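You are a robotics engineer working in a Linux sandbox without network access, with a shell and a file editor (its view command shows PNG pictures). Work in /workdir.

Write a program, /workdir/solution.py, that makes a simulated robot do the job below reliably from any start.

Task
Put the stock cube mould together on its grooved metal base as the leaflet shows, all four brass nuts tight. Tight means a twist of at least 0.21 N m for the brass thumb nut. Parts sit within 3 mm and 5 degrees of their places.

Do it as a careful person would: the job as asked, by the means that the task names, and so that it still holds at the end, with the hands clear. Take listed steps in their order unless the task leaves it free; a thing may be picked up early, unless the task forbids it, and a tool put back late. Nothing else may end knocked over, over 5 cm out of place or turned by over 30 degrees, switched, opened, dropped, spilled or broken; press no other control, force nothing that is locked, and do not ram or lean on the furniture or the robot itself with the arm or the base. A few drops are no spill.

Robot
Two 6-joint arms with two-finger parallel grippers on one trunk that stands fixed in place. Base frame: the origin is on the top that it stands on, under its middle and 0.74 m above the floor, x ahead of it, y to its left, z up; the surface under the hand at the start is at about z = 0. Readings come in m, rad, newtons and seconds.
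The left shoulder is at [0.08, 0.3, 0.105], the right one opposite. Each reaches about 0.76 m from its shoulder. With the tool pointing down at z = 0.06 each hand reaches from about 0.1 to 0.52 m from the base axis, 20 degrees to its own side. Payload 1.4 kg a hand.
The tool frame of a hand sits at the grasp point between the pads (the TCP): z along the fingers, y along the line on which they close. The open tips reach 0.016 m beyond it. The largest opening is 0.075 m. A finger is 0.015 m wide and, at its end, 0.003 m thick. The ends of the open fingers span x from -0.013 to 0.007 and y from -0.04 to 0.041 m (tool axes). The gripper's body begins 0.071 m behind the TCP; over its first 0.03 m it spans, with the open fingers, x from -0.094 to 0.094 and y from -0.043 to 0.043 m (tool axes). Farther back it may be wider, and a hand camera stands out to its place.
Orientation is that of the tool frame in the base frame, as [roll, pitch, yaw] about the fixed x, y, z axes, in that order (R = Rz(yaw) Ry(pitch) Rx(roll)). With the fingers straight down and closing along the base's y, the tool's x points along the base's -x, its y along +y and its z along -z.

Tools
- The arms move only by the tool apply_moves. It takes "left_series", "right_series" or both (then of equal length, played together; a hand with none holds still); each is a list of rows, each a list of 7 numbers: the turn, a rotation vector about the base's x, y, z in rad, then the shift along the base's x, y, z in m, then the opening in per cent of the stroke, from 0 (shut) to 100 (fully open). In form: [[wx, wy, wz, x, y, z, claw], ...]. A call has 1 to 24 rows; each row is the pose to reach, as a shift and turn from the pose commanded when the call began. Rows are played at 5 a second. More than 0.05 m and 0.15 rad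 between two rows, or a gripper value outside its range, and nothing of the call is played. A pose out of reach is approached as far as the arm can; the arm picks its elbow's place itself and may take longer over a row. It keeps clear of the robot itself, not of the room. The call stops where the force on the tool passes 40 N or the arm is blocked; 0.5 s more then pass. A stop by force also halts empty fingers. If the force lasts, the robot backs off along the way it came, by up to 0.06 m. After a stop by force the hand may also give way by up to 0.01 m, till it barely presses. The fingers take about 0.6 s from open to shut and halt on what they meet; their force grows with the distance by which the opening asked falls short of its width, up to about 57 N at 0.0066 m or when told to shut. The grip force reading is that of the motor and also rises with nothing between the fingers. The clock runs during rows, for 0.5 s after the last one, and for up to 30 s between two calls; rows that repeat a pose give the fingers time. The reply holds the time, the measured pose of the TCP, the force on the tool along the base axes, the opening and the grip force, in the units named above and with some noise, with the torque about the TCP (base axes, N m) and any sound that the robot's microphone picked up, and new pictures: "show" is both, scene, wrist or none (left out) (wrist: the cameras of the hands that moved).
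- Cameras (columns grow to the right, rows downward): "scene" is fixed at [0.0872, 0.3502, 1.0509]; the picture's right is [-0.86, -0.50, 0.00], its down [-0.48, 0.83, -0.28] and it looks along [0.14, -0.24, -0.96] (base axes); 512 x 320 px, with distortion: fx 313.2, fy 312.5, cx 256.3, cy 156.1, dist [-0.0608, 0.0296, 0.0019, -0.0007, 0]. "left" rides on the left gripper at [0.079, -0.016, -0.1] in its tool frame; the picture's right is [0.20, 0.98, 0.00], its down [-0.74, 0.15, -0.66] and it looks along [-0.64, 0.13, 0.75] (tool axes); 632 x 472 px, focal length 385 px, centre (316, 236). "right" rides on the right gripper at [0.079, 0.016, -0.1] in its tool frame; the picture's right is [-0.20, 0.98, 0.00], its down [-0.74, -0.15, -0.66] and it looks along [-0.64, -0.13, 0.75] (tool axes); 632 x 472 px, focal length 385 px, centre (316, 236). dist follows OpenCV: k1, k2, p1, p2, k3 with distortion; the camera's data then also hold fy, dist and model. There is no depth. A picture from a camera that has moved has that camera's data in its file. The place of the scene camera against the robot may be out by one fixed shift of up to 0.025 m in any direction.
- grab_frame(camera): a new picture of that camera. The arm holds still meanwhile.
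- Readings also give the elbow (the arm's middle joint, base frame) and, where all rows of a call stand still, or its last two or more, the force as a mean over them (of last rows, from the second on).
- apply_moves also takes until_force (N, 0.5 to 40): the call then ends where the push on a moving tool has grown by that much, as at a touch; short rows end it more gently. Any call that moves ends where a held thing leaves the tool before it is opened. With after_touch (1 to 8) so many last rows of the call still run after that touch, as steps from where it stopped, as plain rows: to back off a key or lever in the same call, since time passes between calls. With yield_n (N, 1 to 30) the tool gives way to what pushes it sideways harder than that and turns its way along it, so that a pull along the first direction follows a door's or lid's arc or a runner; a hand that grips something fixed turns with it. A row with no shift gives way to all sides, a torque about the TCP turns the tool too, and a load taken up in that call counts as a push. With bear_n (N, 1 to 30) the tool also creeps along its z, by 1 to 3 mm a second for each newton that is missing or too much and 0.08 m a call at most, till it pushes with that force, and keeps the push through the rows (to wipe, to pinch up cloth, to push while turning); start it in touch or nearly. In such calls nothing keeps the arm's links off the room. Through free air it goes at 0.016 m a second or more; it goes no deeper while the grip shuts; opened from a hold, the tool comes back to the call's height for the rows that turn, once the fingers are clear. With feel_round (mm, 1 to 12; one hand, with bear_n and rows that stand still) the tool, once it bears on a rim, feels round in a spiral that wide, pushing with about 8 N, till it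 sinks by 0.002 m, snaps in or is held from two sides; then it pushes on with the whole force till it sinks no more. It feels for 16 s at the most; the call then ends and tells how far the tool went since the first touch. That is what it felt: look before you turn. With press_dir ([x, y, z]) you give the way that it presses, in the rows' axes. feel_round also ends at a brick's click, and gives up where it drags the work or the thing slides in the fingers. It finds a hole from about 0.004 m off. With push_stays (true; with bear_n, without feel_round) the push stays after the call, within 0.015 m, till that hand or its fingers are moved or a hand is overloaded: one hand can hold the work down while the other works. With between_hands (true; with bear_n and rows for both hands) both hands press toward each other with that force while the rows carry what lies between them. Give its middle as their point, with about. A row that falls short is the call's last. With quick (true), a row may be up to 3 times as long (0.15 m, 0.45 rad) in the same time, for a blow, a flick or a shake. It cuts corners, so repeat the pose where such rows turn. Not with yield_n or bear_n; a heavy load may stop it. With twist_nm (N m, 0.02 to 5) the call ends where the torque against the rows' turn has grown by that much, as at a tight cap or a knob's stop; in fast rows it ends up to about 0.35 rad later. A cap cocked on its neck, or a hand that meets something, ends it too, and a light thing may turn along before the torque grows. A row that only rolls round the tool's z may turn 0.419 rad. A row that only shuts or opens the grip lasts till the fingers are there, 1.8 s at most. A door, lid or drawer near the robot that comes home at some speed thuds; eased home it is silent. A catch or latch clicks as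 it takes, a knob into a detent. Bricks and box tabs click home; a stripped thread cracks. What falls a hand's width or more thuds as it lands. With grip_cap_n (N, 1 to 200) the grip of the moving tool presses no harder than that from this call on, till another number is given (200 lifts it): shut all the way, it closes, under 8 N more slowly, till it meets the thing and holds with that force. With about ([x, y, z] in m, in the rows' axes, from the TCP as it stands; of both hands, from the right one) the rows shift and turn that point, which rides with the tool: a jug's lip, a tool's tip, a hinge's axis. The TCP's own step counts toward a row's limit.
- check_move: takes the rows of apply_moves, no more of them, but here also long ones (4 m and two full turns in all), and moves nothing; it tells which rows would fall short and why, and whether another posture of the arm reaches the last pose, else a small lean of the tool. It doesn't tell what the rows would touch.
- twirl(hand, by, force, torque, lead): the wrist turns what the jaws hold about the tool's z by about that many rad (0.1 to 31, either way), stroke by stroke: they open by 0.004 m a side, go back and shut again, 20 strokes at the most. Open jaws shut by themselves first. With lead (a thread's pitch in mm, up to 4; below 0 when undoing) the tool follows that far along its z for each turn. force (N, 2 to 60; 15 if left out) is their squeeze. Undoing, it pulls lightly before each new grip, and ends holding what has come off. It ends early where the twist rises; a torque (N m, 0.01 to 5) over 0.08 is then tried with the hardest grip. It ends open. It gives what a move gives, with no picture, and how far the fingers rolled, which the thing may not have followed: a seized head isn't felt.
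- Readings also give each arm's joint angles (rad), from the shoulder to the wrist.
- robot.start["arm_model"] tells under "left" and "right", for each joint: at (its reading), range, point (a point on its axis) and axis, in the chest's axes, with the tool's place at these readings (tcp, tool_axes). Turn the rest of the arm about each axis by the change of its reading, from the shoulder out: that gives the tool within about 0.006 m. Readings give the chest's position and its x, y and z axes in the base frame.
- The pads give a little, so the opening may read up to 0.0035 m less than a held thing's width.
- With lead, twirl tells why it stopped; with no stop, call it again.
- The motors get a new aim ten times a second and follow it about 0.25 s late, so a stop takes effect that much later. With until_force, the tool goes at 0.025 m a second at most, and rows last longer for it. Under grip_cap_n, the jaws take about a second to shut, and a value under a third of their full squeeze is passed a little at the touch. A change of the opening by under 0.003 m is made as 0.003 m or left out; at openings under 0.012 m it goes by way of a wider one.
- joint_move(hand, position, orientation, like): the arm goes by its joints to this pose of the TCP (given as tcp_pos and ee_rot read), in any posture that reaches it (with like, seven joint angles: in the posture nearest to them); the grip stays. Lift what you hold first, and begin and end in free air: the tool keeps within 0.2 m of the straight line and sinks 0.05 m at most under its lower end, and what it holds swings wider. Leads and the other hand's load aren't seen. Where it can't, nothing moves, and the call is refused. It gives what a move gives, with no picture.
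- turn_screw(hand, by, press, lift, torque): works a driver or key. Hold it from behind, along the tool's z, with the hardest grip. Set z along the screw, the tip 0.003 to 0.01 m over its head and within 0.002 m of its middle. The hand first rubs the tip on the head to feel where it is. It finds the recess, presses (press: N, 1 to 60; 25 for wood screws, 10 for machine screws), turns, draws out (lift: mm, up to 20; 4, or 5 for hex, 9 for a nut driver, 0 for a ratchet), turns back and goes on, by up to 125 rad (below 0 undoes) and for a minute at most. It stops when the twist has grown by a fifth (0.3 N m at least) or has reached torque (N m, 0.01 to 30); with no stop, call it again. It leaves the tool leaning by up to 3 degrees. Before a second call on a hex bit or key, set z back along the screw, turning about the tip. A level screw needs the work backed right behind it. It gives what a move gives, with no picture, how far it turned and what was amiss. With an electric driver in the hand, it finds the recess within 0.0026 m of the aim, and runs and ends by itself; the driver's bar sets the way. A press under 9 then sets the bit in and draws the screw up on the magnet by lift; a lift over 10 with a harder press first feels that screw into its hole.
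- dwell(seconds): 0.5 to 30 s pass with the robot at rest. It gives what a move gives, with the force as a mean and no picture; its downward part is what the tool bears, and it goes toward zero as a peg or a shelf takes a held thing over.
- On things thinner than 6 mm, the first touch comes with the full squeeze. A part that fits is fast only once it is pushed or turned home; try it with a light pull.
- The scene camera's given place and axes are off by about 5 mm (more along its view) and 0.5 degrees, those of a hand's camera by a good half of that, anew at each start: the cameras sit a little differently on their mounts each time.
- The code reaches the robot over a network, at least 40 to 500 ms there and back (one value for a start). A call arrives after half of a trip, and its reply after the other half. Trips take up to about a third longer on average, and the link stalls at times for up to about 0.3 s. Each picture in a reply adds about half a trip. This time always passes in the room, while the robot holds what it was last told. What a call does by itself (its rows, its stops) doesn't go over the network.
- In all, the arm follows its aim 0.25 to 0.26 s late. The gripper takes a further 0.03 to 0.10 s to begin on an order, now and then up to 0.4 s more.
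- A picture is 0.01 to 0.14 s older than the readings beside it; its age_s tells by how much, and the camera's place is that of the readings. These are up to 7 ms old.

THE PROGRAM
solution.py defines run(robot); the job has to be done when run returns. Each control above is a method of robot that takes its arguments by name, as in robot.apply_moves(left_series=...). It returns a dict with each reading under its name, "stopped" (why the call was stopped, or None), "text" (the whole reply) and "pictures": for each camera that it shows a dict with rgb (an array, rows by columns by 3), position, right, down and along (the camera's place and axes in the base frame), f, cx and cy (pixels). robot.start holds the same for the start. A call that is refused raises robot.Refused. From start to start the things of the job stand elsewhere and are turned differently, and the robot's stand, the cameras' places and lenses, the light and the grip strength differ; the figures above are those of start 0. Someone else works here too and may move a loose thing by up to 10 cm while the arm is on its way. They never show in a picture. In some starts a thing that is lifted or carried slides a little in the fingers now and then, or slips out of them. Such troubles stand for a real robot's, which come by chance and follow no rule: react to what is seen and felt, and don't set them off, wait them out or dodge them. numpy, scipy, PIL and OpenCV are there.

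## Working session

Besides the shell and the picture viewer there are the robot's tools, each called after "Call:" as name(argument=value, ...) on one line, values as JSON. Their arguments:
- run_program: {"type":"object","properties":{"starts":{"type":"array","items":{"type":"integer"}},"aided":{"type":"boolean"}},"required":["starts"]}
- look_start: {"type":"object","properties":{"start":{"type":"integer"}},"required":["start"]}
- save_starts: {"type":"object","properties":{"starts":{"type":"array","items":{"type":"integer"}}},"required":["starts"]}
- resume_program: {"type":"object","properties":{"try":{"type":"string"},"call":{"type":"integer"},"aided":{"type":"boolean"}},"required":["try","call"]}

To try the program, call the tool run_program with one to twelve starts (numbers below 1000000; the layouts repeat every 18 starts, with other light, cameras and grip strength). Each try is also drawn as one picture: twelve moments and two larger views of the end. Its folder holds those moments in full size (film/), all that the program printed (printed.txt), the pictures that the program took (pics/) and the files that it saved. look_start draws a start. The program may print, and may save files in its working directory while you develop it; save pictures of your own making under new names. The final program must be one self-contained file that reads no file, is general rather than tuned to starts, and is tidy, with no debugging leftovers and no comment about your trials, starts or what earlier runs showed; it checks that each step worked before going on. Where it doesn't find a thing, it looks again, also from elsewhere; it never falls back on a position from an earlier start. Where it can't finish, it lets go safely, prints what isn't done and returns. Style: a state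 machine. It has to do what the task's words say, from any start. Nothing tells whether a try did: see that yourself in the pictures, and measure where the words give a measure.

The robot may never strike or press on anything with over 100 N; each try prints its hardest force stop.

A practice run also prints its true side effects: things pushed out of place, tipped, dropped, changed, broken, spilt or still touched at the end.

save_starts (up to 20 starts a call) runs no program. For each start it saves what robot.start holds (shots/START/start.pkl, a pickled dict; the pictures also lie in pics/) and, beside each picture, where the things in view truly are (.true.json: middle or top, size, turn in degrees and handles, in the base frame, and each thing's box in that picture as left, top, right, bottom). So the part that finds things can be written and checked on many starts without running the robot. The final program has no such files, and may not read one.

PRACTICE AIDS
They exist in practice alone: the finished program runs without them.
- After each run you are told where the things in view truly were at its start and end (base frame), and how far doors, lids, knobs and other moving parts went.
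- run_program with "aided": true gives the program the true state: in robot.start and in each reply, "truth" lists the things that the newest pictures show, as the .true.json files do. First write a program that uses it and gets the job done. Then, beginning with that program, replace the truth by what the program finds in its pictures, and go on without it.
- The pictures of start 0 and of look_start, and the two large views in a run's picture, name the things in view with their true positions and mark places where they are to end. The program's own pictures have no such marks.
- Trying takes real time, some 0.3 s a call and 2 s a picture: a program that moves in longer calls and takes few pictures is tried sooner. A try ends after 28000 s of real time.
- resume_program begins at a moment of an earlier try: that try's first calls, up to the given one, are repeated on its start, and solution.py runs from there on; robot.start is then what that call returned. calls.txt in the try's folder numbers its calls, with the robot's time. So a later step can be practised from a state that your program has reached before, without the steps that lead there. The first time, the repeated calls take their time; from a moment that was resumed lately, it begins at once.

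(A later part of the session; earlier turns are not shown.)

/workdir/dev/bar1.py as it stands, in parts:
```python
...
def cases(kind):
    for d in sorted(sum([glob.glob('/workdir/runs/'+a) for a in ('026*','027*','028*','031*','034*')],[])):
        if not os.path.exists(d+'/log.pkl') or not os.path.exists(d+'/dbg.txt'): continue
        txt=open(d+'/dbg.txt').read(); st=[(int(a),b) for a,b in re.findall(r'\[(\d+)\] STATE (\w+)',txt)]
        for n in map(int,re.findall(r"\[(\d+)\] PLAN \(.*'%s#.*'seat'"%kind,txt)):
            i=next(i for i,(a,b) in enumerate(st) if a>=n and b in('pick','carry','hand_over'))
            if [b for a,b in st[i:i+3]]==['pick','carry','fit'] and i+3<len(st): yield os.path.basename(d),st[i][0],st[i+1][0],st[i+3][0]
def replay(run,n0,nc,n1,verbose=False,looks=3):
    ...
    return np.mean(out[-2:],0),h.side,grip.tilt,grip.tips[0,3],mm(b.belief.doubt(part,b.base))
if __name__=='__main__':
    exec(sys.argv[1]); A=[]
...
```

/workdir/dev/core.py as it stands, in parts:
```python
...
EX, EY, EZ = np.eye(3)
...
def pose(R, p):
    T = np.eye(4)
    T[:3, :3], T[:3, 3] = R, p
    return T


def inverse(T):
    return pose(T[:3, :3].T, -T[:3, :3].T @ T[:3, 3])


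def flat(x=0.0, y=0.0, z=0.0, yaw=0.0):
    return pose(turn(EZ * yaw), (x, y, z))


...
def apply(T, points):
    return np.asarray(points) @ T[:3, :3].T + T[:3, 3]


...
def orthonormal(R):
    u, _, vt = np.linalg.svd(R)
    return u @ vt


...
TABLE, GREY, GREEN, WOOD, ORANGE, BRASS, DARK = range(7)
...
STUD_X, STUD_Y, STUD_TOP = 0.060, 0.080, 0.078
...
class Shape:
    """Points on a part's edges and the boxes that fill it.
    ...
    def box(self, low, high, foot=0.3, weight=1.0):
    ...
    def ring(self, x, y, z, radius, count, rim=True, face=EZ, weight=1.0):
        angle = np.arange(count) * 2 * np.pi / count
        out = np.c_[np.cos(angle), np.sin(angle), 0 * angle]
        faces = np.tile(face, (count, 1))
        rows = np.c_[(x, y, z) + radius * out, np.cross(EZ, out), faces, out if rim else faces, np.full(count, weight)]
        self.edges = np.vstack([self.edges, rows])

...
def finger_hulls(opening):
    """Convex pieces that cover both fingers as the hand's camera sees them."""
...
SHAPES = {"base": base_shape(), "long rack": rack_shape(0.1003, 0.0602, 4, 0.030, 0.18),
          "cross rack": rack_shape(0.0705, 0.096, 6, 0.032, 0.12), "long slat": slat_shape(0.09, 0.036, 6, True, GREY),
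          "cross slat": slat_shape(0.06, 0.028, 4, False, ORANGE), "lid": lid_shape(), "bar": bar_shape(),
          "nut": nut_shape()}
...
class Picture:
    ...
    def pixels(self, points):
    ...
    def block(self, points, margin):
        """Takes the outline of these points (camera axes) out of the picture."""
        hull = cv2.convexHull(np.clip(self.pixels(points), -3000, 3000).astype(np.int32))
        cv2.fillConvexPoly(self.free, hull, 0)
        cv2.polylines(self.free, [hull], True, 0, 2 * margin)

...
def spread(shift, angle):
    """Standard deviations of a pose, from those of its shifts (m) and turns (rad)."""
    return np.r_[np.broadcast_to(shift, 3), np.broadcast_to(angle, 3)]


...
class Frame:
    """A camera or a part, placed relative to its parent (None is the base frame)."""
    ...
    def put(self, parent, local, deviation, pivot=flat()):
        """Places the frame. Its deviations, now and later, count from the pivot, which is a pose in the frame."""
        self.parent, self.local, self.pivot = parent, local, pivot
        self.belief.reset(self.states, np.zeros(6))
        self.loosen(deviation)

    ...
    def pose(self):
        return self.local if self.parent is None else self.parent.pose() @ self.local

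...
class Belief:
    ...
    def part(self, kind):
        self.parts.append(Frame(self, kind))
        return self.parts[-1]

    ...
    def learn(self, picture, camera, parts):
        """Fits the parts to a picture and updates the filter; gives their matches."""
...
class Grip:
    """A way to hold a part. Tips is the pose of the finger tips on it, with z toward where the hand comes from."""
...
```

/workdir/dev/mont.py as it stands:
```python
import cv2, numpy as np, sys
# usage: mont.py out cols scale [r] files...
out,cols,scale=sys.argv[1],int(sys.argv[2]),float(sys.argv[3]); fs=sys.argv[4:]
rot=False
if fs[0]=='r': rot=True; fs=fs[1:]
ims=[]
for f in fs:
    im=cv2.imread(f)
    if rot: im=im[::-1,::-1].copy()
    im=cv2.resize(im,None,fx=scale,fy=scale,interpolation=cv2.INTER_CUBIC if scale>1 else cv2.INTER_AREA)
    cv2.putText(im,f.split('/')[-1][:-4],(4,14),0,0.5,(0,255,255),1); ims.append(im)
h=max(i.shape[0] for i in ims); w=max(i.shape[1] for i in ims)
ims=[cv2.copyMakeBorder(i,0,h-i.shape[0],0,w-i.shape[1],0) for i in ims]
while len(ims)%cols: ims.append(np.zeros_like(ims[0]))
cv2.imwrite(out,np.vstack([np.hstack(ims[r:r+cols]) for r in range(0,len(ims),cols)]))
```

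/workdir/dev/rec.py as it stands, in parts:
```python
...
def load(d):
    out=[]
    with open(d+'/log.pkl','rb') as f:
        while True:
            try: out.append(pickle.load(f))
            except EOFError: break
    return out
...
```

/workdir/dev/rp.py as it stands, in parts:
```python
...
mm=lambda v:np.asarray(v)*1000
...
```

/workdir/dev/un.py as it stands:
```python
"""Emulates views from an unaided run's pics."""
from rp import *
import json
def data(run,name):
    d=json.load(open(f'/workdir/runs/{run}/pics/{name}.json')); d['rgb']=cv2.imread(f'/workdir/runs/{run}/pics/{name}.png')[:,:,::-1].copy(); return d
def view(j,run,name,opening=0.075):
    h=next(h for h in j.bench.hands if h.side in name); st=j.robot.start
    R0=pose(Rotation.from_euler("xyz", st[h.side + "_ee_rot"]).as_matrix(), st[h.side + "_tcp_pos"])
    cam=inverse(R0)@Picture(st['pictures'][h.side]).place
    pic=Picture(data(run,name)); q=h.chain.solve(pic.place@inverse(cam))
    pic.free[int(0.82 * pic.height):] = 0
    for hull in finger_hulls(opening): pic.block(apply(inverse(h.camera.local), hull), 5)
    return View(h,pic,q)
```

View /workdir/dev/a.png

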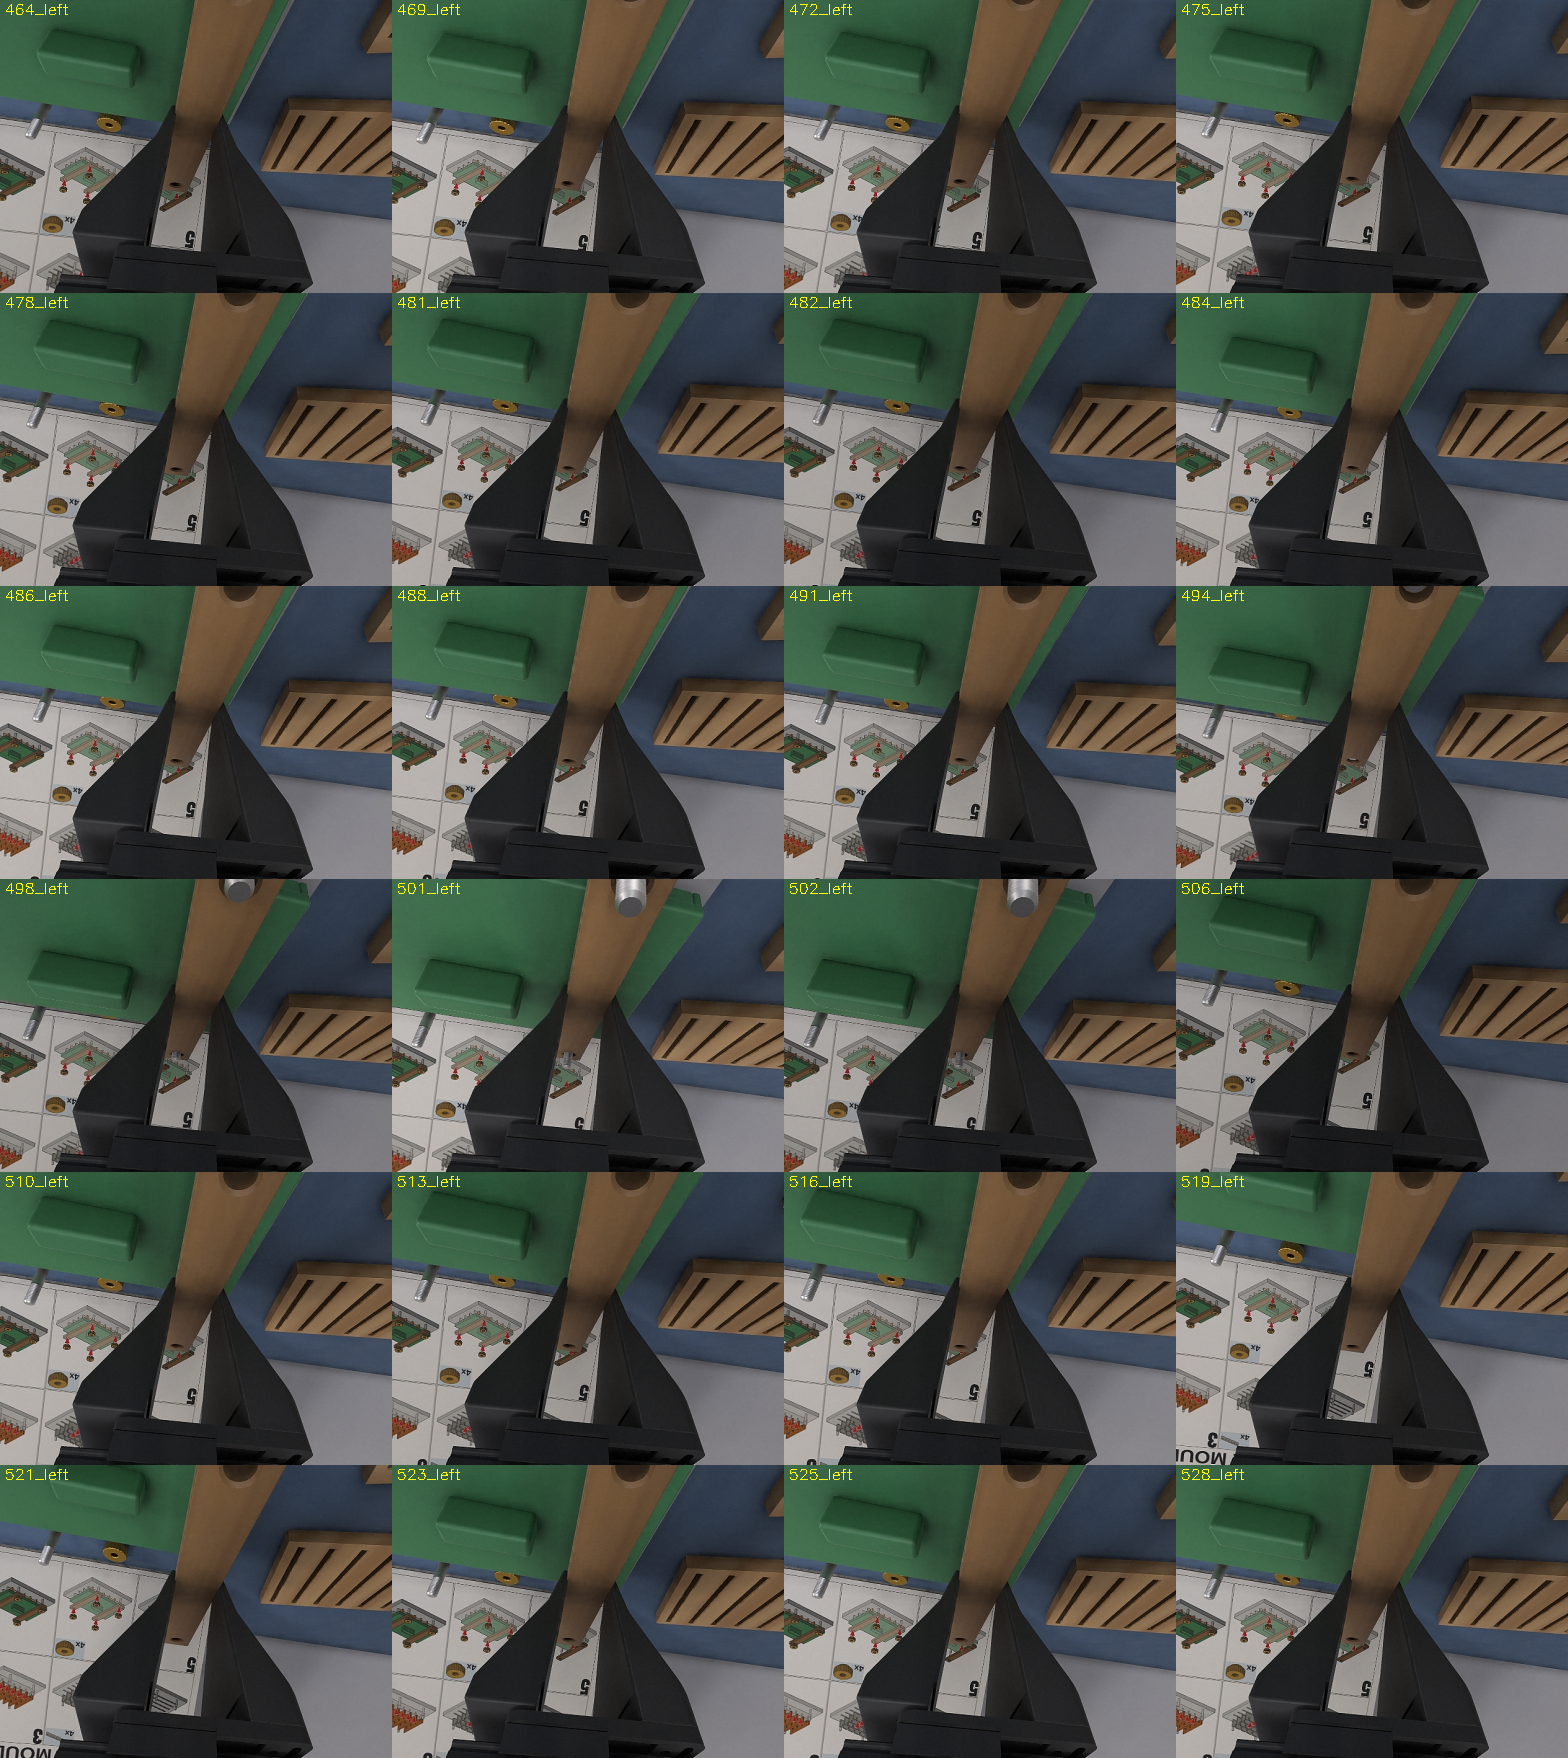

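```bash
cd /workdir; P=runs/034_start411/pics; python3 dev/mont.py dev/a.png 4 0.62 $(ls $P/*.png | sed 's/.*\///' | sort -n | awk -F_ '$1>=398 && $1<=460' | sed "s#^#$P/#")
```

```text
(no output)
```

View /workdir/dev/a.png

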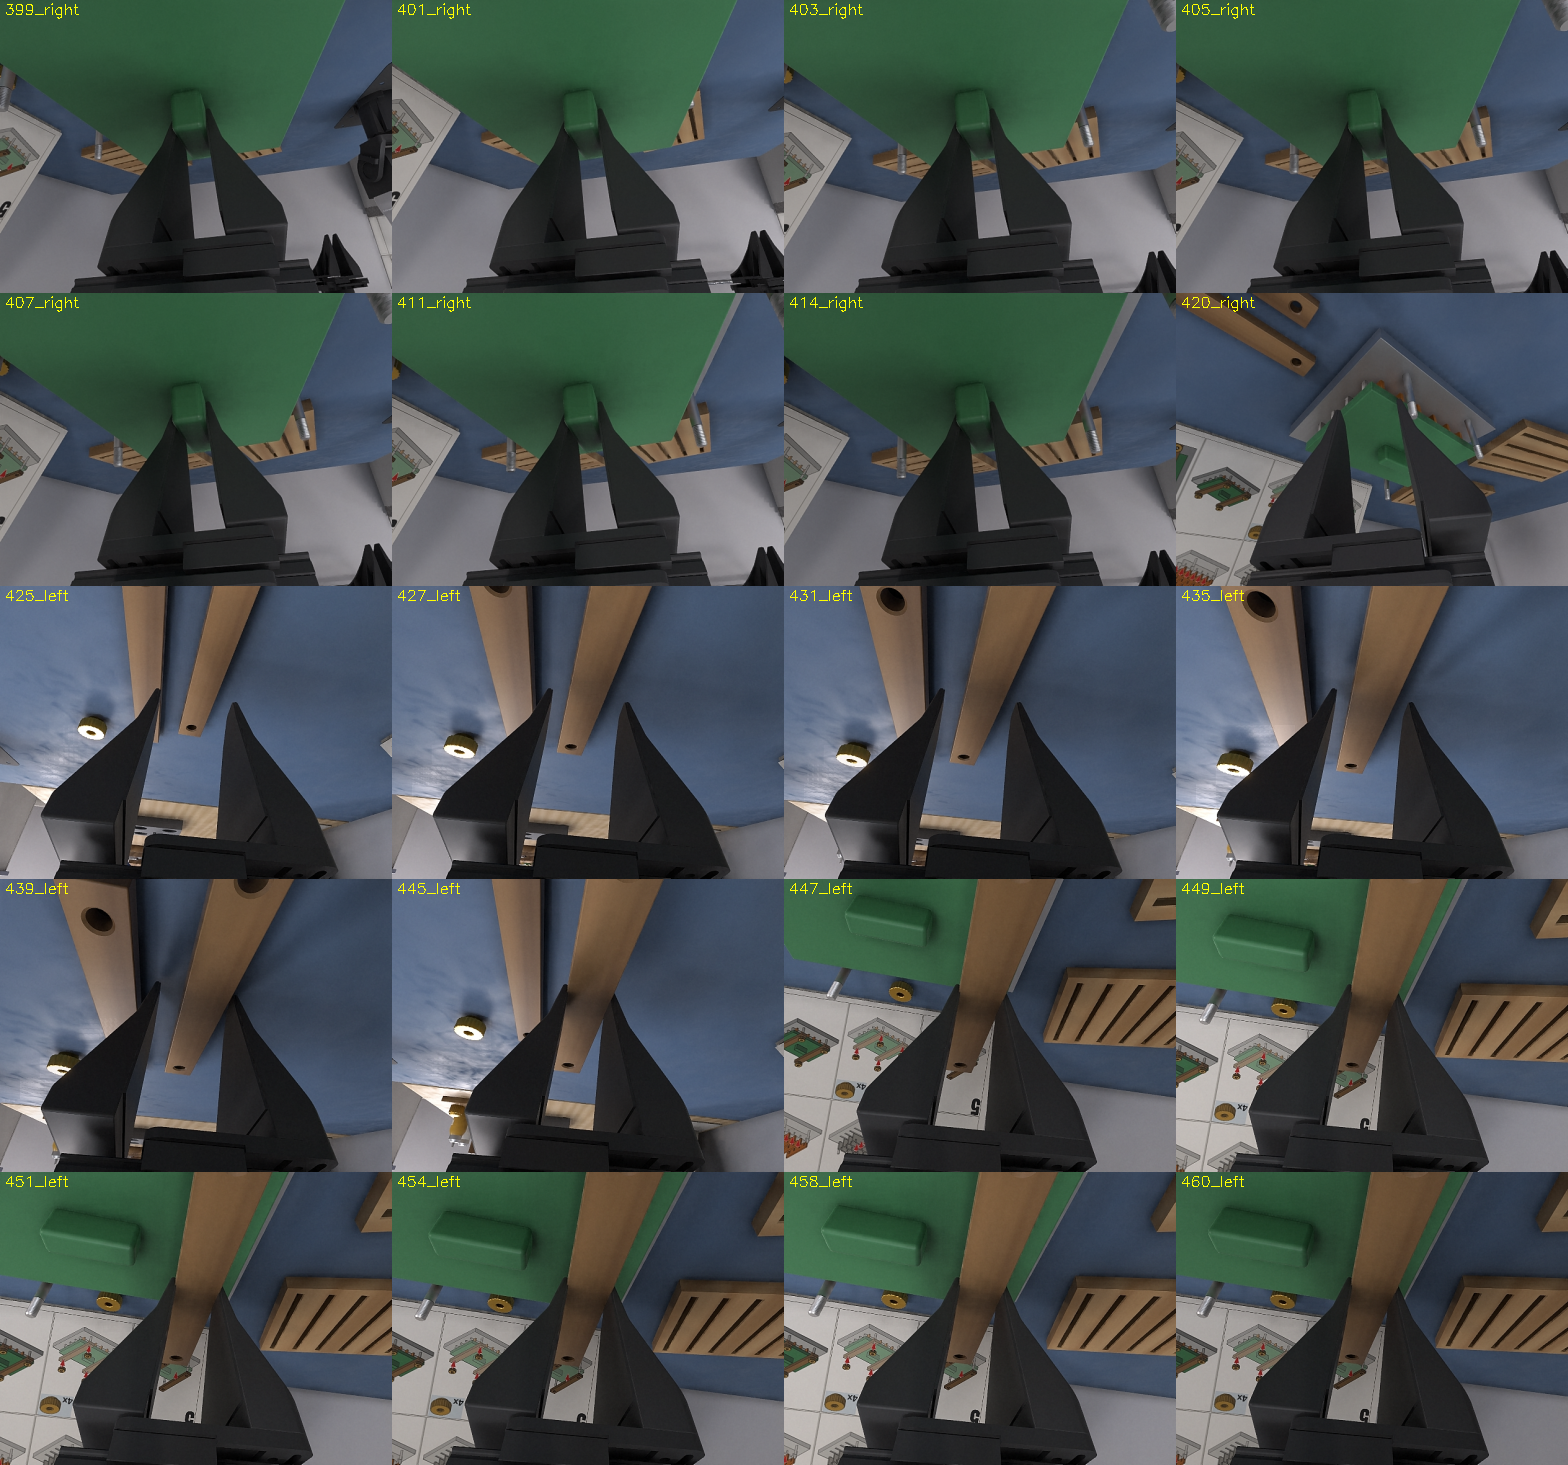

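```bash
cd /workdir; cat > dev/tr.py <<'E'
import glob,json,os,sys,numpy as np
run,a,b=sys.argv[1],int(sys.argv[2]),int(sys.argv[3]); last=None
for f in sorted(glob.glob(f'/workdir/runs/{run}/pics/*.json'),key=lambda f:int(os.path.basename(f).split('_')[0])):
    n=os.path.basename(f)[:-5]
    if not a<=int(n.split('_')[0])<=b: continue
    if 'scene' in n: print(n,end=' | '); continue
    d=json.load(open(f)); s=1 if 'left' in n else -1
    C=np.array([[0.2*s,.98,0],[-.74,.15*s,-.66],[-.64,.13*s,.75]]).T; R=np.c_[d['right'],d['down'],d['along']]@np.linalg.inv(C)
    p=d['position']+R@(np.array([0,0,.016])-(0.079,-.016*s,-.1))
    if last is None or np.linalg.norm((p-last)[:2])>0.03: print(n[:5],(p*1000).round().astype(int).tolist(),end=' | ')
    last=p
E
python3 dev/tr.py 034_start402 30 800; echo; echo; python3 dev/tr.py 034_start400 380 600
```

```text
031_r [107, -169, 133] | 034_r [157, -195, 134] | 038_r [188, -250, 135] | 041_r [202, -308, 131] | 045_r [184, -365, 134] | 048_r [141, -411, 131] | 052_r [93, -443, 139] | 056_r [363, -411, 109] | 059_r [206, -35, 90] | 074_r [432, -185, 76] | 092_r [228, -42, 89] | 103_r [406, -190, 76] | 119_r [174, -25, 89] | 129_r [375, -194, 75] | 143_r [146, -17, 89] | 153_r [346, -191, 77] | 168_r [467, 7, 88] | 182_r [394, -262, 102] | 202_r [465, 44, 81] | 220_r [394, -231, 101] | 243_r [465, 72, 84] | 257_r [393, -205, 96] | 305_r [430, 102, 87] | 340_r [365, -176, 99] | 361_l [424, 164, 83] | 370_l [361, -141, 108] | 398_l [455, 141, 78] | 410_l [391, -110, 106] | 441_r [454, -422, 71] | 458_r [331, -144, 107] | 460_r [438, -145, 97] | 462_r [389, -185, 97] | 479_r [265, -227, 118] | 481_r [333, -434, 60] | 491_r [388, -246, 117] | 519_r [285, -448, 62] | 532_scene | 534_r [307, -316, 113] | 536_r [272, -315, 115] | 538_r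 [328, -368, 117] | 550_r [389, -129, 115] | 569_r [224, -433, 67] | 579_r [309, -247, 113] | 594_r [147, -497, 64] | 607_r [309, -131, 116] | 623_r [234, -187, 65] | 636_r [467, -250, 115] | 653_r [360, -600, 64] | 662_r [462, -125, 113] | 678_r [309, -248, 101] | 756_r [469, -247, 100] | 

380_l [442, 154, 83] | 391_l [386, -4, 106] | 416_r [436, -330, 79] | 420_scene | 422_r [373, -323, 121] | 424_r [329, -328, 115] | 426_r [386, -379, 116] | 438_r [436, -114, 107] | 440_r [324, -110, 104] | 442_r [383, -69, 101] | 464_r [278, -149, 122] | 467_scene | 470_l [311, 1, 122] | 472_l [292, 38, 119] | 477_r [375, -136, 119] | 480_r [382, -67, 119] | 493_r [431, -121, 102] | 495_r [326, -106, 112] | 497_r [386, -72, 102] | 525_r [361, -201, 120] | 528_r [295, -377, 62] | 540_r [376, -134, 119] | 563_r [236, -343, 61] | 573_r [389, -13, 118] | 595_r [259, -518, 67] | 
```

```bash
cd /workdir; P=runs/034_start402/pics; Q=runs/034_start400/pics; python3 dev/mont.py dev/a.png 5 0.5 $(ls $P/*.png | sed 's/.*\///' | sort -n | awk -F_ '$1>=300 && $1<=340' | sed "s#^#$P/#") $Q/464_right.png $Q/470_left.png $Q/477_right.png $Q/525_right.png; sed -n 305,335p runs/034_start402/calls.txt | tr '\n' ';'
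```

```text
305 467.2 s apply_moves;306 468.2 s apply_moves;307 469.3 s apply_moves;308 470.1 s apply_moves;309 471.7 s apply_moves;310 472.7 s apply_moves;311 473.8 s apply_moves;312 474.6 s apply_moves;313 476.2 s apply_moves;314 477.0 s apply_moves;315 478.4 s apply_moves;316 479.6 s apply_moves;317 480.8 s apply_moves;318 481.7 s apply_moves;319 486.3 s apply_moves;320 491.7 s apply_moves;321 494.2 s apply_moves;322 495.0 s apply_moves;323 497.0 s apply_moves;324 497.9 s apply_moves;325 499.4 s apply_moves;326 500.3 s apply_moves;327 502.0 s apply_moves;328 503.4 s apply_moves;329 504.2 s apply_moves;330 507.9 s apply_moves;331 508.8 s apply_moves;332 510.7 s apply_moves;333 511.6 s apply_moves;334 513.3 s apply_moves;335 514.1 s apply_moves;
```

View /workdir/dev/a.png

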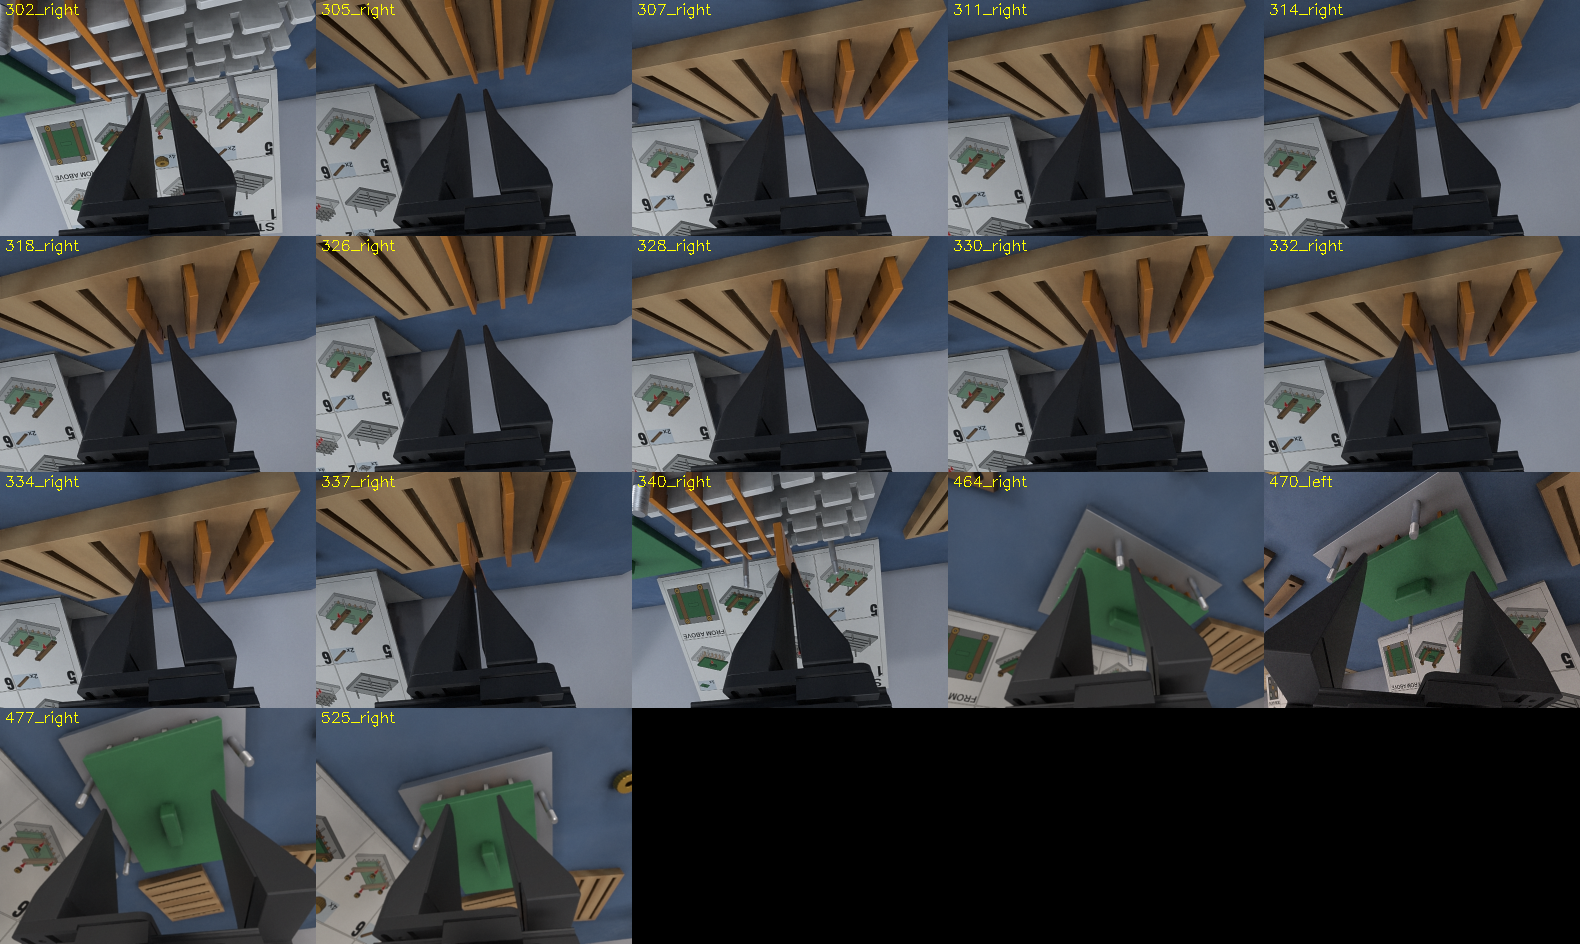

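```bash
cd /workdir; sed -n 1,358p src/30_belief.py | grep -v '^\s*$' | sed -n 1,330p
```

```text
# ----------------------------------------------------------------------------------------------
# What the robot believes: a tree of frames whose errors share one Kalman filter
# ----------------------------------------------------------------------------------------------
STATES = 256
def spread(shift, angle):
    """Standard deviations of a pose, from those of its shifts (m) and turns (rad)."""
    return np.r_[np.broadcast_to(shift, 3), np.broadcast_to(angle, 3)]
def lying(shift, yaw):
    return spread((shift, shift, 0.0001), (0.0005, 0.0005, yaw))
class Frame:
    """A camera or a part, placed relative to its parent (None is the base frame)."""
    def __init__(self, belief, kind=None):
        self.belief, self.kind, self.shape = belief, kind, SHAPES.get(kind)
        self.states = belief.enrol(self, 6)
        self.parent = self.local = self.pivot = self.seat = None
    def put(self, parent, local, deviation, pivot=flat()):
        """Places the frame. Its deviations, now and later, count from the pivot, which is a pose in the frame."""
        self.parent, self.local, self.pivot = parent, local, pivot
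        self.belief.reset(self.states, np.zeros(6))
        self.loosen(deviation)
    def loosen(self, deviation):
        twists = adjoint(self.pivot) * deviation
        self.belief.covariance[self.states, self.states] += twists @ twists.T
    def nudge(self, change):
        if self.local is not None:
            self.local = self.local @ step(change)
    def save(self):
        return self.local
    def restore(self, local):
        self.local = local
    def pose(self):
        return self.local if self.parent is None else self.parent.pose() @ self.local
    def sensitivity(self):
        """The twist (base frame) that each of the filter's states gives this frame."""
        twists = np.zeros((6, STATES)) if self.parent is None else self.parent.sensitivity()
        twists[:, self.states] = adjoint(self.pose())
        return twists
    def root(self):
        """The rack or base that a part is in, or else the part itself."""
        return self.parent if isinstance(self.parent, Frame) else self
    def on_table(self):
        """Whether a part is known to rest on the table, right way up."""
        return self.parent is None and self.local is not None and tilt_of(self.local) < 0.1 and self.local[2, 3] < 0.004
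class Match:
    """How well a part's model agreed with a picture."""
    def __init__(self, points=0.0, edges=0.0):
        self.points, self.edges = points, edges
    @staticmethod
    def of(matches):
        points = sum(match.points for match in matches)
        return Match(points, sum(match.points * match.edges for match in matches) / max(points, 1e-6))
    def share(self):
        return self.edges * self.points / (self.points + 8)
    def evidence(self):
        return self.points * (self.edges - 0.45)
    def good(self, share=0.5, points=12):
        return self.points >= points and self.edges >= share
class Belief:
    def __init__(self):
        self.covariance = np.zeros((STATES, STATES))
        self.members, self.parts, self.used = [], [], 0
        self.random = np.random.default_rng(0)
    def enrol(self, member, count):
        self.used += count
        states = slice(self.used - count, self.used)
        self.members.append((member, states))
        return states
    def part(self, kind):
        self.parts.append(Frame(self, kind))
        return self.parts[-1]
    def known(self, *kinds):
        return [part for part in self.parts if part.root().local is not None and (not kinds or part.kind in kinds)]
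    def family(self, part):
        return [other for other in self.parts if other.root() is part.root()]
    def reset(self, states, deviation):
        self.covariance[states, :] = self.covariance[:, states] = 0
        self.covariance[states, states] = np.diag(np.asarray(deviation) ** 2)
    def nudge(self, change):
        for member, states in self.members:
            member.nudge(change[states])
    def doubt(self, frame, other):
        """Standard deviations of a frame's pose (in its own axes) as seen from another frame."""
        twists = adjoint(inverse(frame.pose())) @ (frame.sensitivity() - other.sensitivity())
        return np.sqrt(np.maximum(np.diag(twists @ self.covariance @ twists.T), 0))
    def unhidden(self, points, eye):
        """Which points (base frame) no known part hides from the eye."""
        clear = np.ones(len(points), bool)
        for part in self.known():
            into = inverse(part.pose())
            local, origin = apply(into, points), apply(into, eye)
            ray = local - origin
            low, high = part.shape.solids[:, 0].min(0), part.shape.solids[:, 1].max(0)
            with np.errstate(divide="ignore", invalid="ignore"):
                one, two = (low - origin) / ray, (high - origin) / ray
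            enter = np.minimum(one, two).max(1)
            near = np.flatnonzero(clear & (np.maximum(one, two).min(1) > enter) & (enter < 1))
            clear[near] = ~part.shape.hides(local[near], origin)
        return clear
    def save(self):
        return [member.save() for member, _ in self.members], self.covariance.copy()
    def restore(self, saved):
        for (member, _), mean in zip(self.members, saved[0]):
            member.restore(mean)
        self.covariance = saved[1].copy()
    def settle_on(self, options, attempt, least=0.0):
        """Attempts each option from the present belief. Keeps what came of the best, if its merit is over the least."""
        before = self.save()
        best = (least, before)
        for option in options:
            if (merit := attempt(option)) > best[0]:
                best = (merit, self.save())
            self.restore(before)
        self.restore(best[1])
        return best[0] > least
    def learn(self, picture, camera, parts):
        """Fits the parts to a picture and updates the filter; gives their matches."""
        fit = Fit(self, picture, camera, parts, np.zeros(STATES))
        guess = fit.search() if fit.reach > 3 else fit.best_of([fit.origin, *fit.swarm(fit.origin)])
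        change = fit.gain @ guess
        self.nudge(change)
        fit = Fit(self, picture, camera, parts, -change)
        guess, information, matches = fit.refine(fit.origin, (3, 2, 2, 2))
        self.nudge(fit.gain @ guess - change)
        self.covariance -= fit.gain @ (np.eye(len(guess)) - np.linalg.inv(information)) @ fit.gain.T
        self.covariance = (self.covariance + self.covariance.T) / 2
        return dict(zip(parts, matches))
    def observe(self, picture, camera, parts, need, doubts=(), may_hide=None):
        """Learns from a picture if each group of parts in need agrees with it; gives their matches, or None.
        While they agree poorly, each of the doubts (frames with added deviations) is tried in turn.
        """
        before, best = self.save(), None
        for count, doubt in enumerate(({}, *doubts)):
            self.restore(before)
            for frame, deviation in doubt.items():
                frame.loosen(deviation)
            matches = self.learn(picture, camera, parts)
            groups = [Match.of([matches[part] for part in group]) for group in need]
            merit = np.mean([match.share() for match in [Match.of(matches.values()), *groups]])
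            if best is None or merit > best[0] + 0.025:
                best = (merit, groups, self.save())
            if all(match.good(0.68 if count else 0.8, 0) or match.points < 8 for match in best[1]):
                break
        agreed = all(match.good() or may_hide in group and match.points < 45 for group, match in zip(need, best[1]))
        self.restore(best[2] if agreed else before)
        return best[1] if agreed else None
class Fit:
    """The fit of some parts to one picture.
    Its unknowns are a vector with a standard normal prior, which basis turns into a twist of each
    part relative to the camera, and gain into a change of the filter's states.
    """
    def __init__(self, belief, picture, camera, parts, mean):
        self.belief, self.picture, self.parts = belief, picture, parts
        self.eye = camera.pose()
        own = camera.sensitivity()
        self.world = [part.pose() for part in parts]
        self.seen = [inverse(self.eye) @ T for T in self.world]
        twists = np.vstack([adjoint(inverse(T)) @ (part.sensitivity() - own) for T, part in zip(self.world, parts)])
        values, vectors = np.linalg.eigh(twists @ belief.covariance @ twists.T)
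        values, vectors = np.sqrt(values[values > 1e-11]), vectors[:, values > 1e-11]
        self.basis = (vectors * values).reshape(len(parts), 6, -1)
        self.gain = belief.covariance @ twists.T @ (vectors / values)
        self.offset = (twists @ mean).reshape(-1, 6)
        self.origin = -(vectors / values).T @ self.offset.ravel()
        rows = [part.shape.facing(inverse(M)[:3, 3]) for part, M in zip(parts, self.seen)]
        self.owner = np.concatenate([np.full(len(r), k) for k, r in enumerate(rows)])
        self.rows = np.vstack(rows)
        points, directions = self.placed(np.array(self.world))
        clear = belief.unhidden(points, self.eye[:3, 3])
        points, directions = self.placed(np.array(self.seen))
        pixels, self.normals, length = picture.project(points, directions)
        size = np.array([picture.width, picture.height])
        keep = clear & (points[:, 2] > 0.03) & (length > 0.15) & (np.abs(pixels - size / 2) < size / 2 + 60).all(1)
        self.rows, self.owner, self.normals = self.rows[keep], self.owner[keep], self.normals[keep]
        self.reach, self.stride = 0.0, 1 + len(self.rows) // 350
        if keep.any():
            slopes = self.slopes(np.array(self.seen), points[keep], self.normals, slice(None))
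            self.reach = np.percentile(np.linalg.norm(slopes, axis=1), 80)
    def poses(self, guess):
        return np.array([M @ step(twist) for M, twist in zip(self.seen, self.offset + self.basis @ guess)])
    def placed(self, poses, some=slice(None)):
        T, rows = poses[self.owner[some]], self.rows[some]
        return (np.einsum("nij,nj->ni", T[:, :3, :3], rows[:, :3]) + T[:, :3, 3],
                np.einsum("nij,nj->ni", T[:, :3, :3], rows[:, 3:6]))
    def slopes(self, poses, points, normals, some):
        """How far each unknown moves each edge point across its edge, in pixels."""
        pull = np.c_[normals, -(normals * points[:, :2]).sum(1) / points[:, 2]] * self.picture.focal[0] / points[:, 2:]
        pull = np.einsum("nij,ni->nj", poses[self.owner[some], :3, :3], pull)
        twist = np.c_[pull, np.cross(self.rows[some, :3], pull)]
        return np.einsum("ni,nij->nj", twist, self.basis[self.owner[some]])
    def refine(self, guess, reaches, stride=1):
        """Pulls the model onto the nearest edges; gives the unknowns, their information and the matches."""
        information, matches = np.eye(len(guess)), [Match() for _ in self.parts]
        for reach in reaches:
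            poses = self.poses(guess)
            some = np.arange(0, len(self.rows), stride)
            points, directions = self.placed(poses, some)
            pixels, normals, _ = self.picture.project(points, directions)
            free = self.picture.lookup(self.picture.free, pixels) > 0
            if free.sum() < 6:
                break
            some, points, pixels, normals = some[free], points[free], pixels[free], normals[free]
            offset, clarity = self.picture.snap(pixels, normals, reach)
            slopes = self.slopes(poses, points, normals, some)
            weight = self.rows[some, 12] * clarity ** 2 / (1 + (offset / (0.35 * reach + 0.2)) ** 2) ** 2
            count = np.bincount(self.owner[some], self.rows[some, 12], len(self.parts))
            # The errors along one part's edges go together, so many points count for little more than some.
            weight *= stride / (1.0 + 0.5 * reach) ** 2 / (1 + stride * count[self.owner[some]] / 150)
            information = np.eye(len(guess)) + slopes.T @ (slopes * weight[:, None])
            guess = guess + np.linalg.solve(information, slopes.T @ (weight * offset) - guess)
            hits = np.bincount(self.owner[some], self.rows[some, 12] * clarity * np.exp(-0.5 * offset ** 2), len(self.parts))
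            matches = [Match(stride * n, h / max(n, 1e-6)) for n, h in zip(count, hits)]
        return guess, information, matches
    def swarm(self, centre, count=250):
        """Lets many guesses round one slide onto edges at once, in a linear model; gives the best different ends."""
        poses, some = self.poses(centre), np.arange(0, len(self.rows), self.stride)
        points, directions = self.placed(poses, some)
        pixels, normals, _ = self.picture.project(points, directions)
        free = self.picture.lookup(self.picture.free, pixels) > 0
        if free.sum() < 6:
            return []
        some, reach = some[free], int(np.clip(3.5 * self.reach, 8, 40))
        offsets, clarities = self.picture.nearest(pixels[free], normals[free], reach)
        slopes = self.slopes(poses, points[free], normals[free], some)
        axes = np.linalg.svd(slopes, full_matrices=False)[2][:14]
        slopes, middle, size = slopes @ axes.T, axes @ centre, len(axes)
        products = (slopes[:, :, None] * slopes[:, None]).reshape(len(some), -1)
        scatter = self.belief.random.uniform(0.05, 0.6, (count, 1)) * reach / max(self.reach, 2.5)
        moves = scatter * self.belief.random.normal(size=(count, size))
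        for width in np.geomspace(reach / 2.5, 1.5, 10):
            shifts = moves @ slopes.T
            at = np.arange(len(some)), np.clip(2 * (shifts + reach) + 0.5, 0, 4 * reach).astype(int)
            gaps, clarity = offsets[at] - shifts, clarities[at] * self.rows[some, 12]
            weight = clarity / (1 + (gaps / width) ** 2) ** 2 / width ** 2
            moves += np.linalg.solve(np.eye(size) + (weight @ products).reshape(-1, size, size),
                                     ((weight * gaps) @ slopes - middle - moves)[..., None])[..., 0]
        merit = (clarity * np.exp(-0.4 * gaps ** 2)).sum(1) / self.rows[some, 12].sum() - 0.001 * ((middle + moves) ** 2).sum(1)
        ends = []
        while len(ends) < 3 and merit.max() > 0:
            ends.append(centre + moves[merit.argmax()] @ axes)
            merit[np.abs(shifts - shifts[merit.argmax()]).mean(1) < 0.7] = 0
        return ends
    def best_of(self, starts):
        """Refines each start; gives the end that lies best on the picture's edges."""
        ends = []
        for start in starts:
            guess, _, matches = self.refine(start, (5, 3, 2, 2), self.stride)
            ends.append((Match.of(matches).share() - 0.002 * guess @ guess, guess))
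        return max(ends, key=lambda end: end[0])[1]
    def spots(self):
        """Points on and round the parts that lie on the table, with the colours they should show."""
        owners, points, colours = [], [], []
        for k, part in enumerate(self.parts):
            if part.on_table():
                length, width, height = part.shape.size
                angle = np.arange(24) * np.pi / 12
                ring = np.c_[np.cos(angle), np.sin(angle)]
                if part.kind != "nut":
                    ring /= np.abs(ring).max(1, keepdims=True)
                half = np.array([length, width]) / 2
                spots = np.r_[np.c_[ring * (half - min(0.005, width / 3)), np.full(24, height)],
                              np.c_[ring * (half + 0.008), np.zeros(24)]]
                clear = self.belief.unhidden(apply(self.world[k], spots), self.eye[:3, 3])
                owners += [k] * clear.sum()
                points += list(spots[clear])
                colours += list(np.repeat([part.shape.colour, TABLE], 24)[clear])
        return np.array(owners, int), np.reshape(points, (-1, 3)), np.array(colours, int)
    def pixels_of(self, guesses, owners, points):
        """The pixels of some points of the parts, for each of many guesses."""
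        pixels = np.zeros((len(guesses), len(points), 2))
        for k in np.unique(owners):
            twists = self.offset[k] + guesses @ self.basis[k].T
            moved = points[owners == k] @ Rotation.from_rotvec(twists[:, 3:]).as_matrix().transpose(0, 2, 1) + twists[:, None, :3]
            pixels[:, owners == k] = self.picture.pixels(apply(self.seen[k], moved))
        return pixels
    def search(self):
        """Tries many guesses from the prior, then refines the most promising ones."""
        picture, random = self.picture, self.belief.random
        count = np.bincount(self.owner)[self.owner]
        chance = self.rows[:, 12] / np.sqrt(count)
        some = random.choice(len(self.rows), min(200, len(self.rows)), False, chance / chance.sum())
        angles, spots = np.arctan2(self.normals[some, 1], self.normals[some, 0]), self.spots()
        def colour_merit(guesses):
            if not len(spots[0]):
                return np.zeros(len(guesses))
            shares = picture.lookup(picture.colours(), self.pixels_of(guesses, *spots[:2])).astype(float)
            right = np.take_along_axis(shares, spots[2][None, :, None], 2)[..., 0]
            return right.sum(1) / (shares.sum((1, 2)) + 3)
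        def merit(guesses, width):
            pixels = self.pixels_of(guesses, self.owner[some], self.rows[some, :3])
            free = picture.lookup(picture.free, pixels)
            hits = picture.hits(picture.edge_maps(), pixels, angles, width) * free
            return hits.sum(1) / (free.sum(1) + 12) + 0.6 * colour_merit(guesses) - 0.002 * (guesses ** 2).sum(1)
        guesses = random.normal(size=(800, len(self.origin))) * random.uniform(0.2, 1.5, (800, 1))
        for width, scatter in ((max(4.0, self.reach / 3), 0.35), (max(3.0, self.reach / 6), 0.15)):
            best = guesses[np.argsort(-merit(guesses, width))[:30]]
            guesses = np.r_[best, np.repeat(best, 16, 0) + random.normal(size=(480, len(self.origin))) * scatter]
        starts = np.r_[guesses[np.argsort(-merit(guesses, 3.0))[[0, 1, 3, 8, 20, 50]]], [self.origin]]
        ends = np.array([self.refine(guess, (10, 7, 5, 3, 3), self.stride)[0] for guess in starts])
        ends = ends[np.argsort(-merit(ends, 1.5))]
        return self.best_of([*ends[:2], *self.swarm(ends[0])])
```

```bash
cd /workdir; cat > dev/hole.py <<'E'
from un import *
def fitbar(run,name,tilt,place=0,shape=None,dev=spread((.004,.001,.004),(.02,.15,.02))):
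    B=Belief(); cam=Frame(B); s=1 if 'left' in name else -1
    C=orthonormal(np.array([[0.2*s,.98,0],[-.74,.15*s,-.66],[-.64,.13*s,.75]]).T)
    cam.put(None,pose(C,(0.079,-.016*s,-.1)),spread(0.002,0.004))
    p=B.part('bar'); 
    if shape: p.shape=shape
    g=Grip(flat(place,0,0.004),tilt,0,0,0); p.put(None,inverse(g.tool),dev,g.tips)
    pic=Picture(data(run,name)); pic.free[int(0.82 * pic.height):] = 0
    for hull in finger_hulls(0.023): pic.block(apply(inverse(cam.local), hull), 10)
    for _ in range(2): m=B.learn(pic,cam,[p])[p]
    return pic,inverse(cam.local)@p.local,m
if __name__=='__main__':
    sh=Shape((0.19,0.024,0.012),WOOD,0.003); sh.box((-0.095,-0.012,0),(0.095,0.012,0.0118))
    ims=[]
    for name,tilt in (('730_left',.65),('810_left',.7),('1000_left',.72)):
        pic,M,m=fitbar('034_start411',name,tilt,0,sh); print(m.points,m.edges,mm(inverse(M)[:3,3]))
        c=pic.pixels(apply(M,[(-0.08,0,0.012)]))[0].round().astype(int); K=5
        im=cv2.resize(data('034_start411',name)['rgb'][c[1]-45:c[1]+45,c[0]-55:c[0]+55,::-1],None,fx=K,fy=K,interpolation=cv2.INTER_CUBIC)
        im=np.clip(im*1.5,0,255).astype(np.uint8)
        a=np.arange(36)*np.pi/18
        for r,z,col in ((.0055,.012,(0,255,0)),(.0045,.0108,(255,255,0))):
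            for q in pic.pixels(apply(M,np.c_[-0.08+r*np.cos(a),r*np.sin(a),z+0*a])): cv2.circle(im,tuple(((q-c+(55.5,45.5))*K).astype(int).tolist()),1,col,-1)
        ims.append(im)
    cv2.imwrite('/workdir/dev/a.png',np.hstack(ims))
E
cd dev; OMP_NUM_THREADS=1 python3 hole.py
```

```text
77.1 0.968941814903742 [-134.   -14.6   51.1]
78.3 0.8768268553587087 [-135.8  -14.9   46. ]
77.8 0.9457899220687933 [-136.5  -14.4   41.6]
```

View /workdir/dev/a.png

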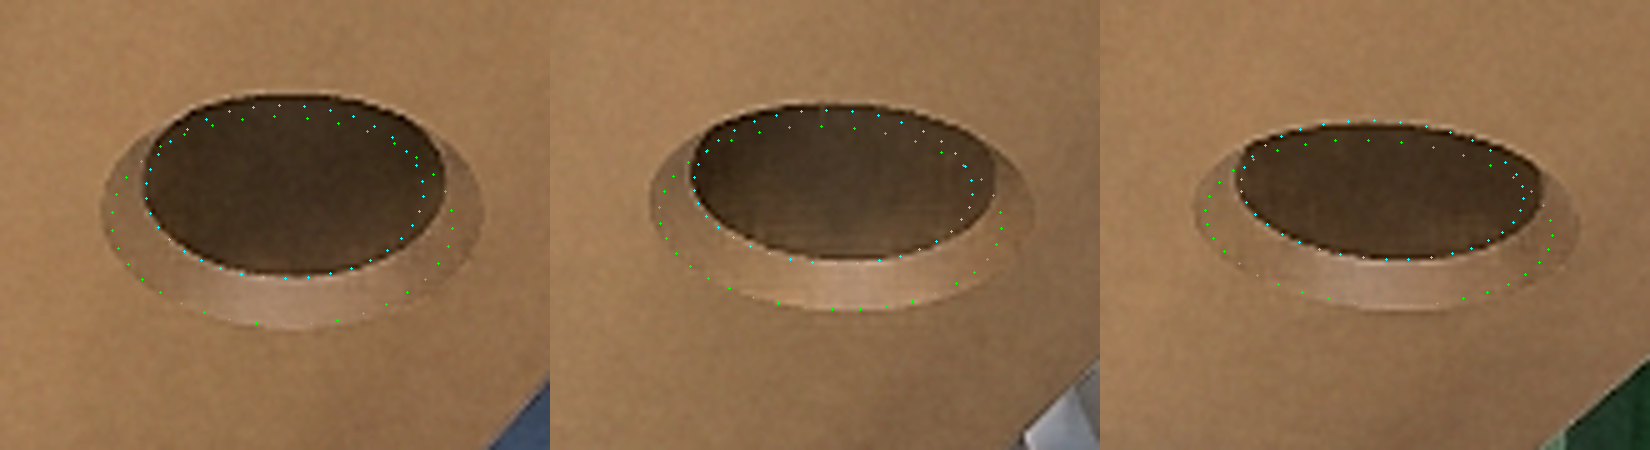

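```bash
cd /workdir; cat > dev/bar3.py <<'E'
from bar1 import *
def model(ro=.0062,ri=.005,zi=.0108,wo=.5,wi=1.,hl=.095,hw=.012,top=.0118,n=14):
    shape = Shape((0.19, 0.024, 0.012), WOOD, 0.003)
    shape.box((-hl, -hw, 0), (hl, hw, top)); shape.solids[0,1,2]=zi
    shape.edges[np.abs(shape.edges[:, 0]) > hl-.0005, 12] *= 1.5
    shape.echoes = [0.006 * k * EX for k in range(-10, 11) if k]
    for x in (-STUD_Y, STUD_Y):
        shape.ring(x, 0, 0.012, ro, n, rim=False,weight=wo)
        shape.ring(x, 0, zi, ri, n, weight=wi)
        r=shape.edges[-n:]; r[:,6:9]=r[:,9:12]=(EZ-r[:,9:12])/2**.5
    return shape
if __name__=='__main__':
    SHAPES['bar']=eval('model(%s)'%sys.argv[1]); A=[]
    for c in cases('bar'):
        e,s,t,x,sd=replay(*c); A.append(e)
    A=np.array(A); print(sys.argv[1],A[:,0].round(1).tolist()); print('mean',A.mean(0).round(2).tolist(),'sd',A.std(0).round(2).tolist(),'max',np.abs(A).max(0))
E
cd dev; export OMP_NUM_THREADS=1; time (python3 bar3.py "" > /tmp/b1.txt & python3 bar3.py "hl=.0948,hw=.0118" > /tmp/b2.txt; wait); cat /tmp/b1.txt /tmp/b2.txt
```

```text
 [0.5, 0.7, -0.3, 1.9, 0.7, -1.1, -2.9, -1.4, 1.8, -0.2, -0.8, 1.1, -0.0, 1.9, -0.1, 0.2, 0.2, 0.6, -0.6, 1.0, 0.0, -0.5, 1.4, -3.6, 2.1, -0.9, 0.9, 0.1, 0.4, -0.5, 1.6, -0.0, 0.1, -0.7, 1.8, -0.7, 1.2, 4.0, 1.1, -2.2, -0.4]
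mean [0.2, 0.21, 0.06] sd [1.37, 0.52, 0.85] max [4.  2.  4.1]
hl=.0948,hw=.0118 [0.3, 0.8, -0.5, 1.1, 0.8, -0.8, -2.9, -1.0, 1.1, -0.1, -1.3, 0.6, -0.5, 1.6, 0.6, 0.7, 0.1, 0.8, -0.7, 0.6, 0.3, -0.3, 1.8, -3.9, 1.9, -1.1, 0.5, 0.1, -0.4, -1.5, 0.8, -0.1, -0.3, -0.8, 0.5, -1.0, 1.6, 3.0, 0.5, -3.3, -0.3]
mean [-0.02, 0.18, 0.37] sd [1.33, 0.51, 0.87] max [3.9 1.6 2.3]
real	2m50.185s
user	5m17.628s
sys	0m3.602s
```

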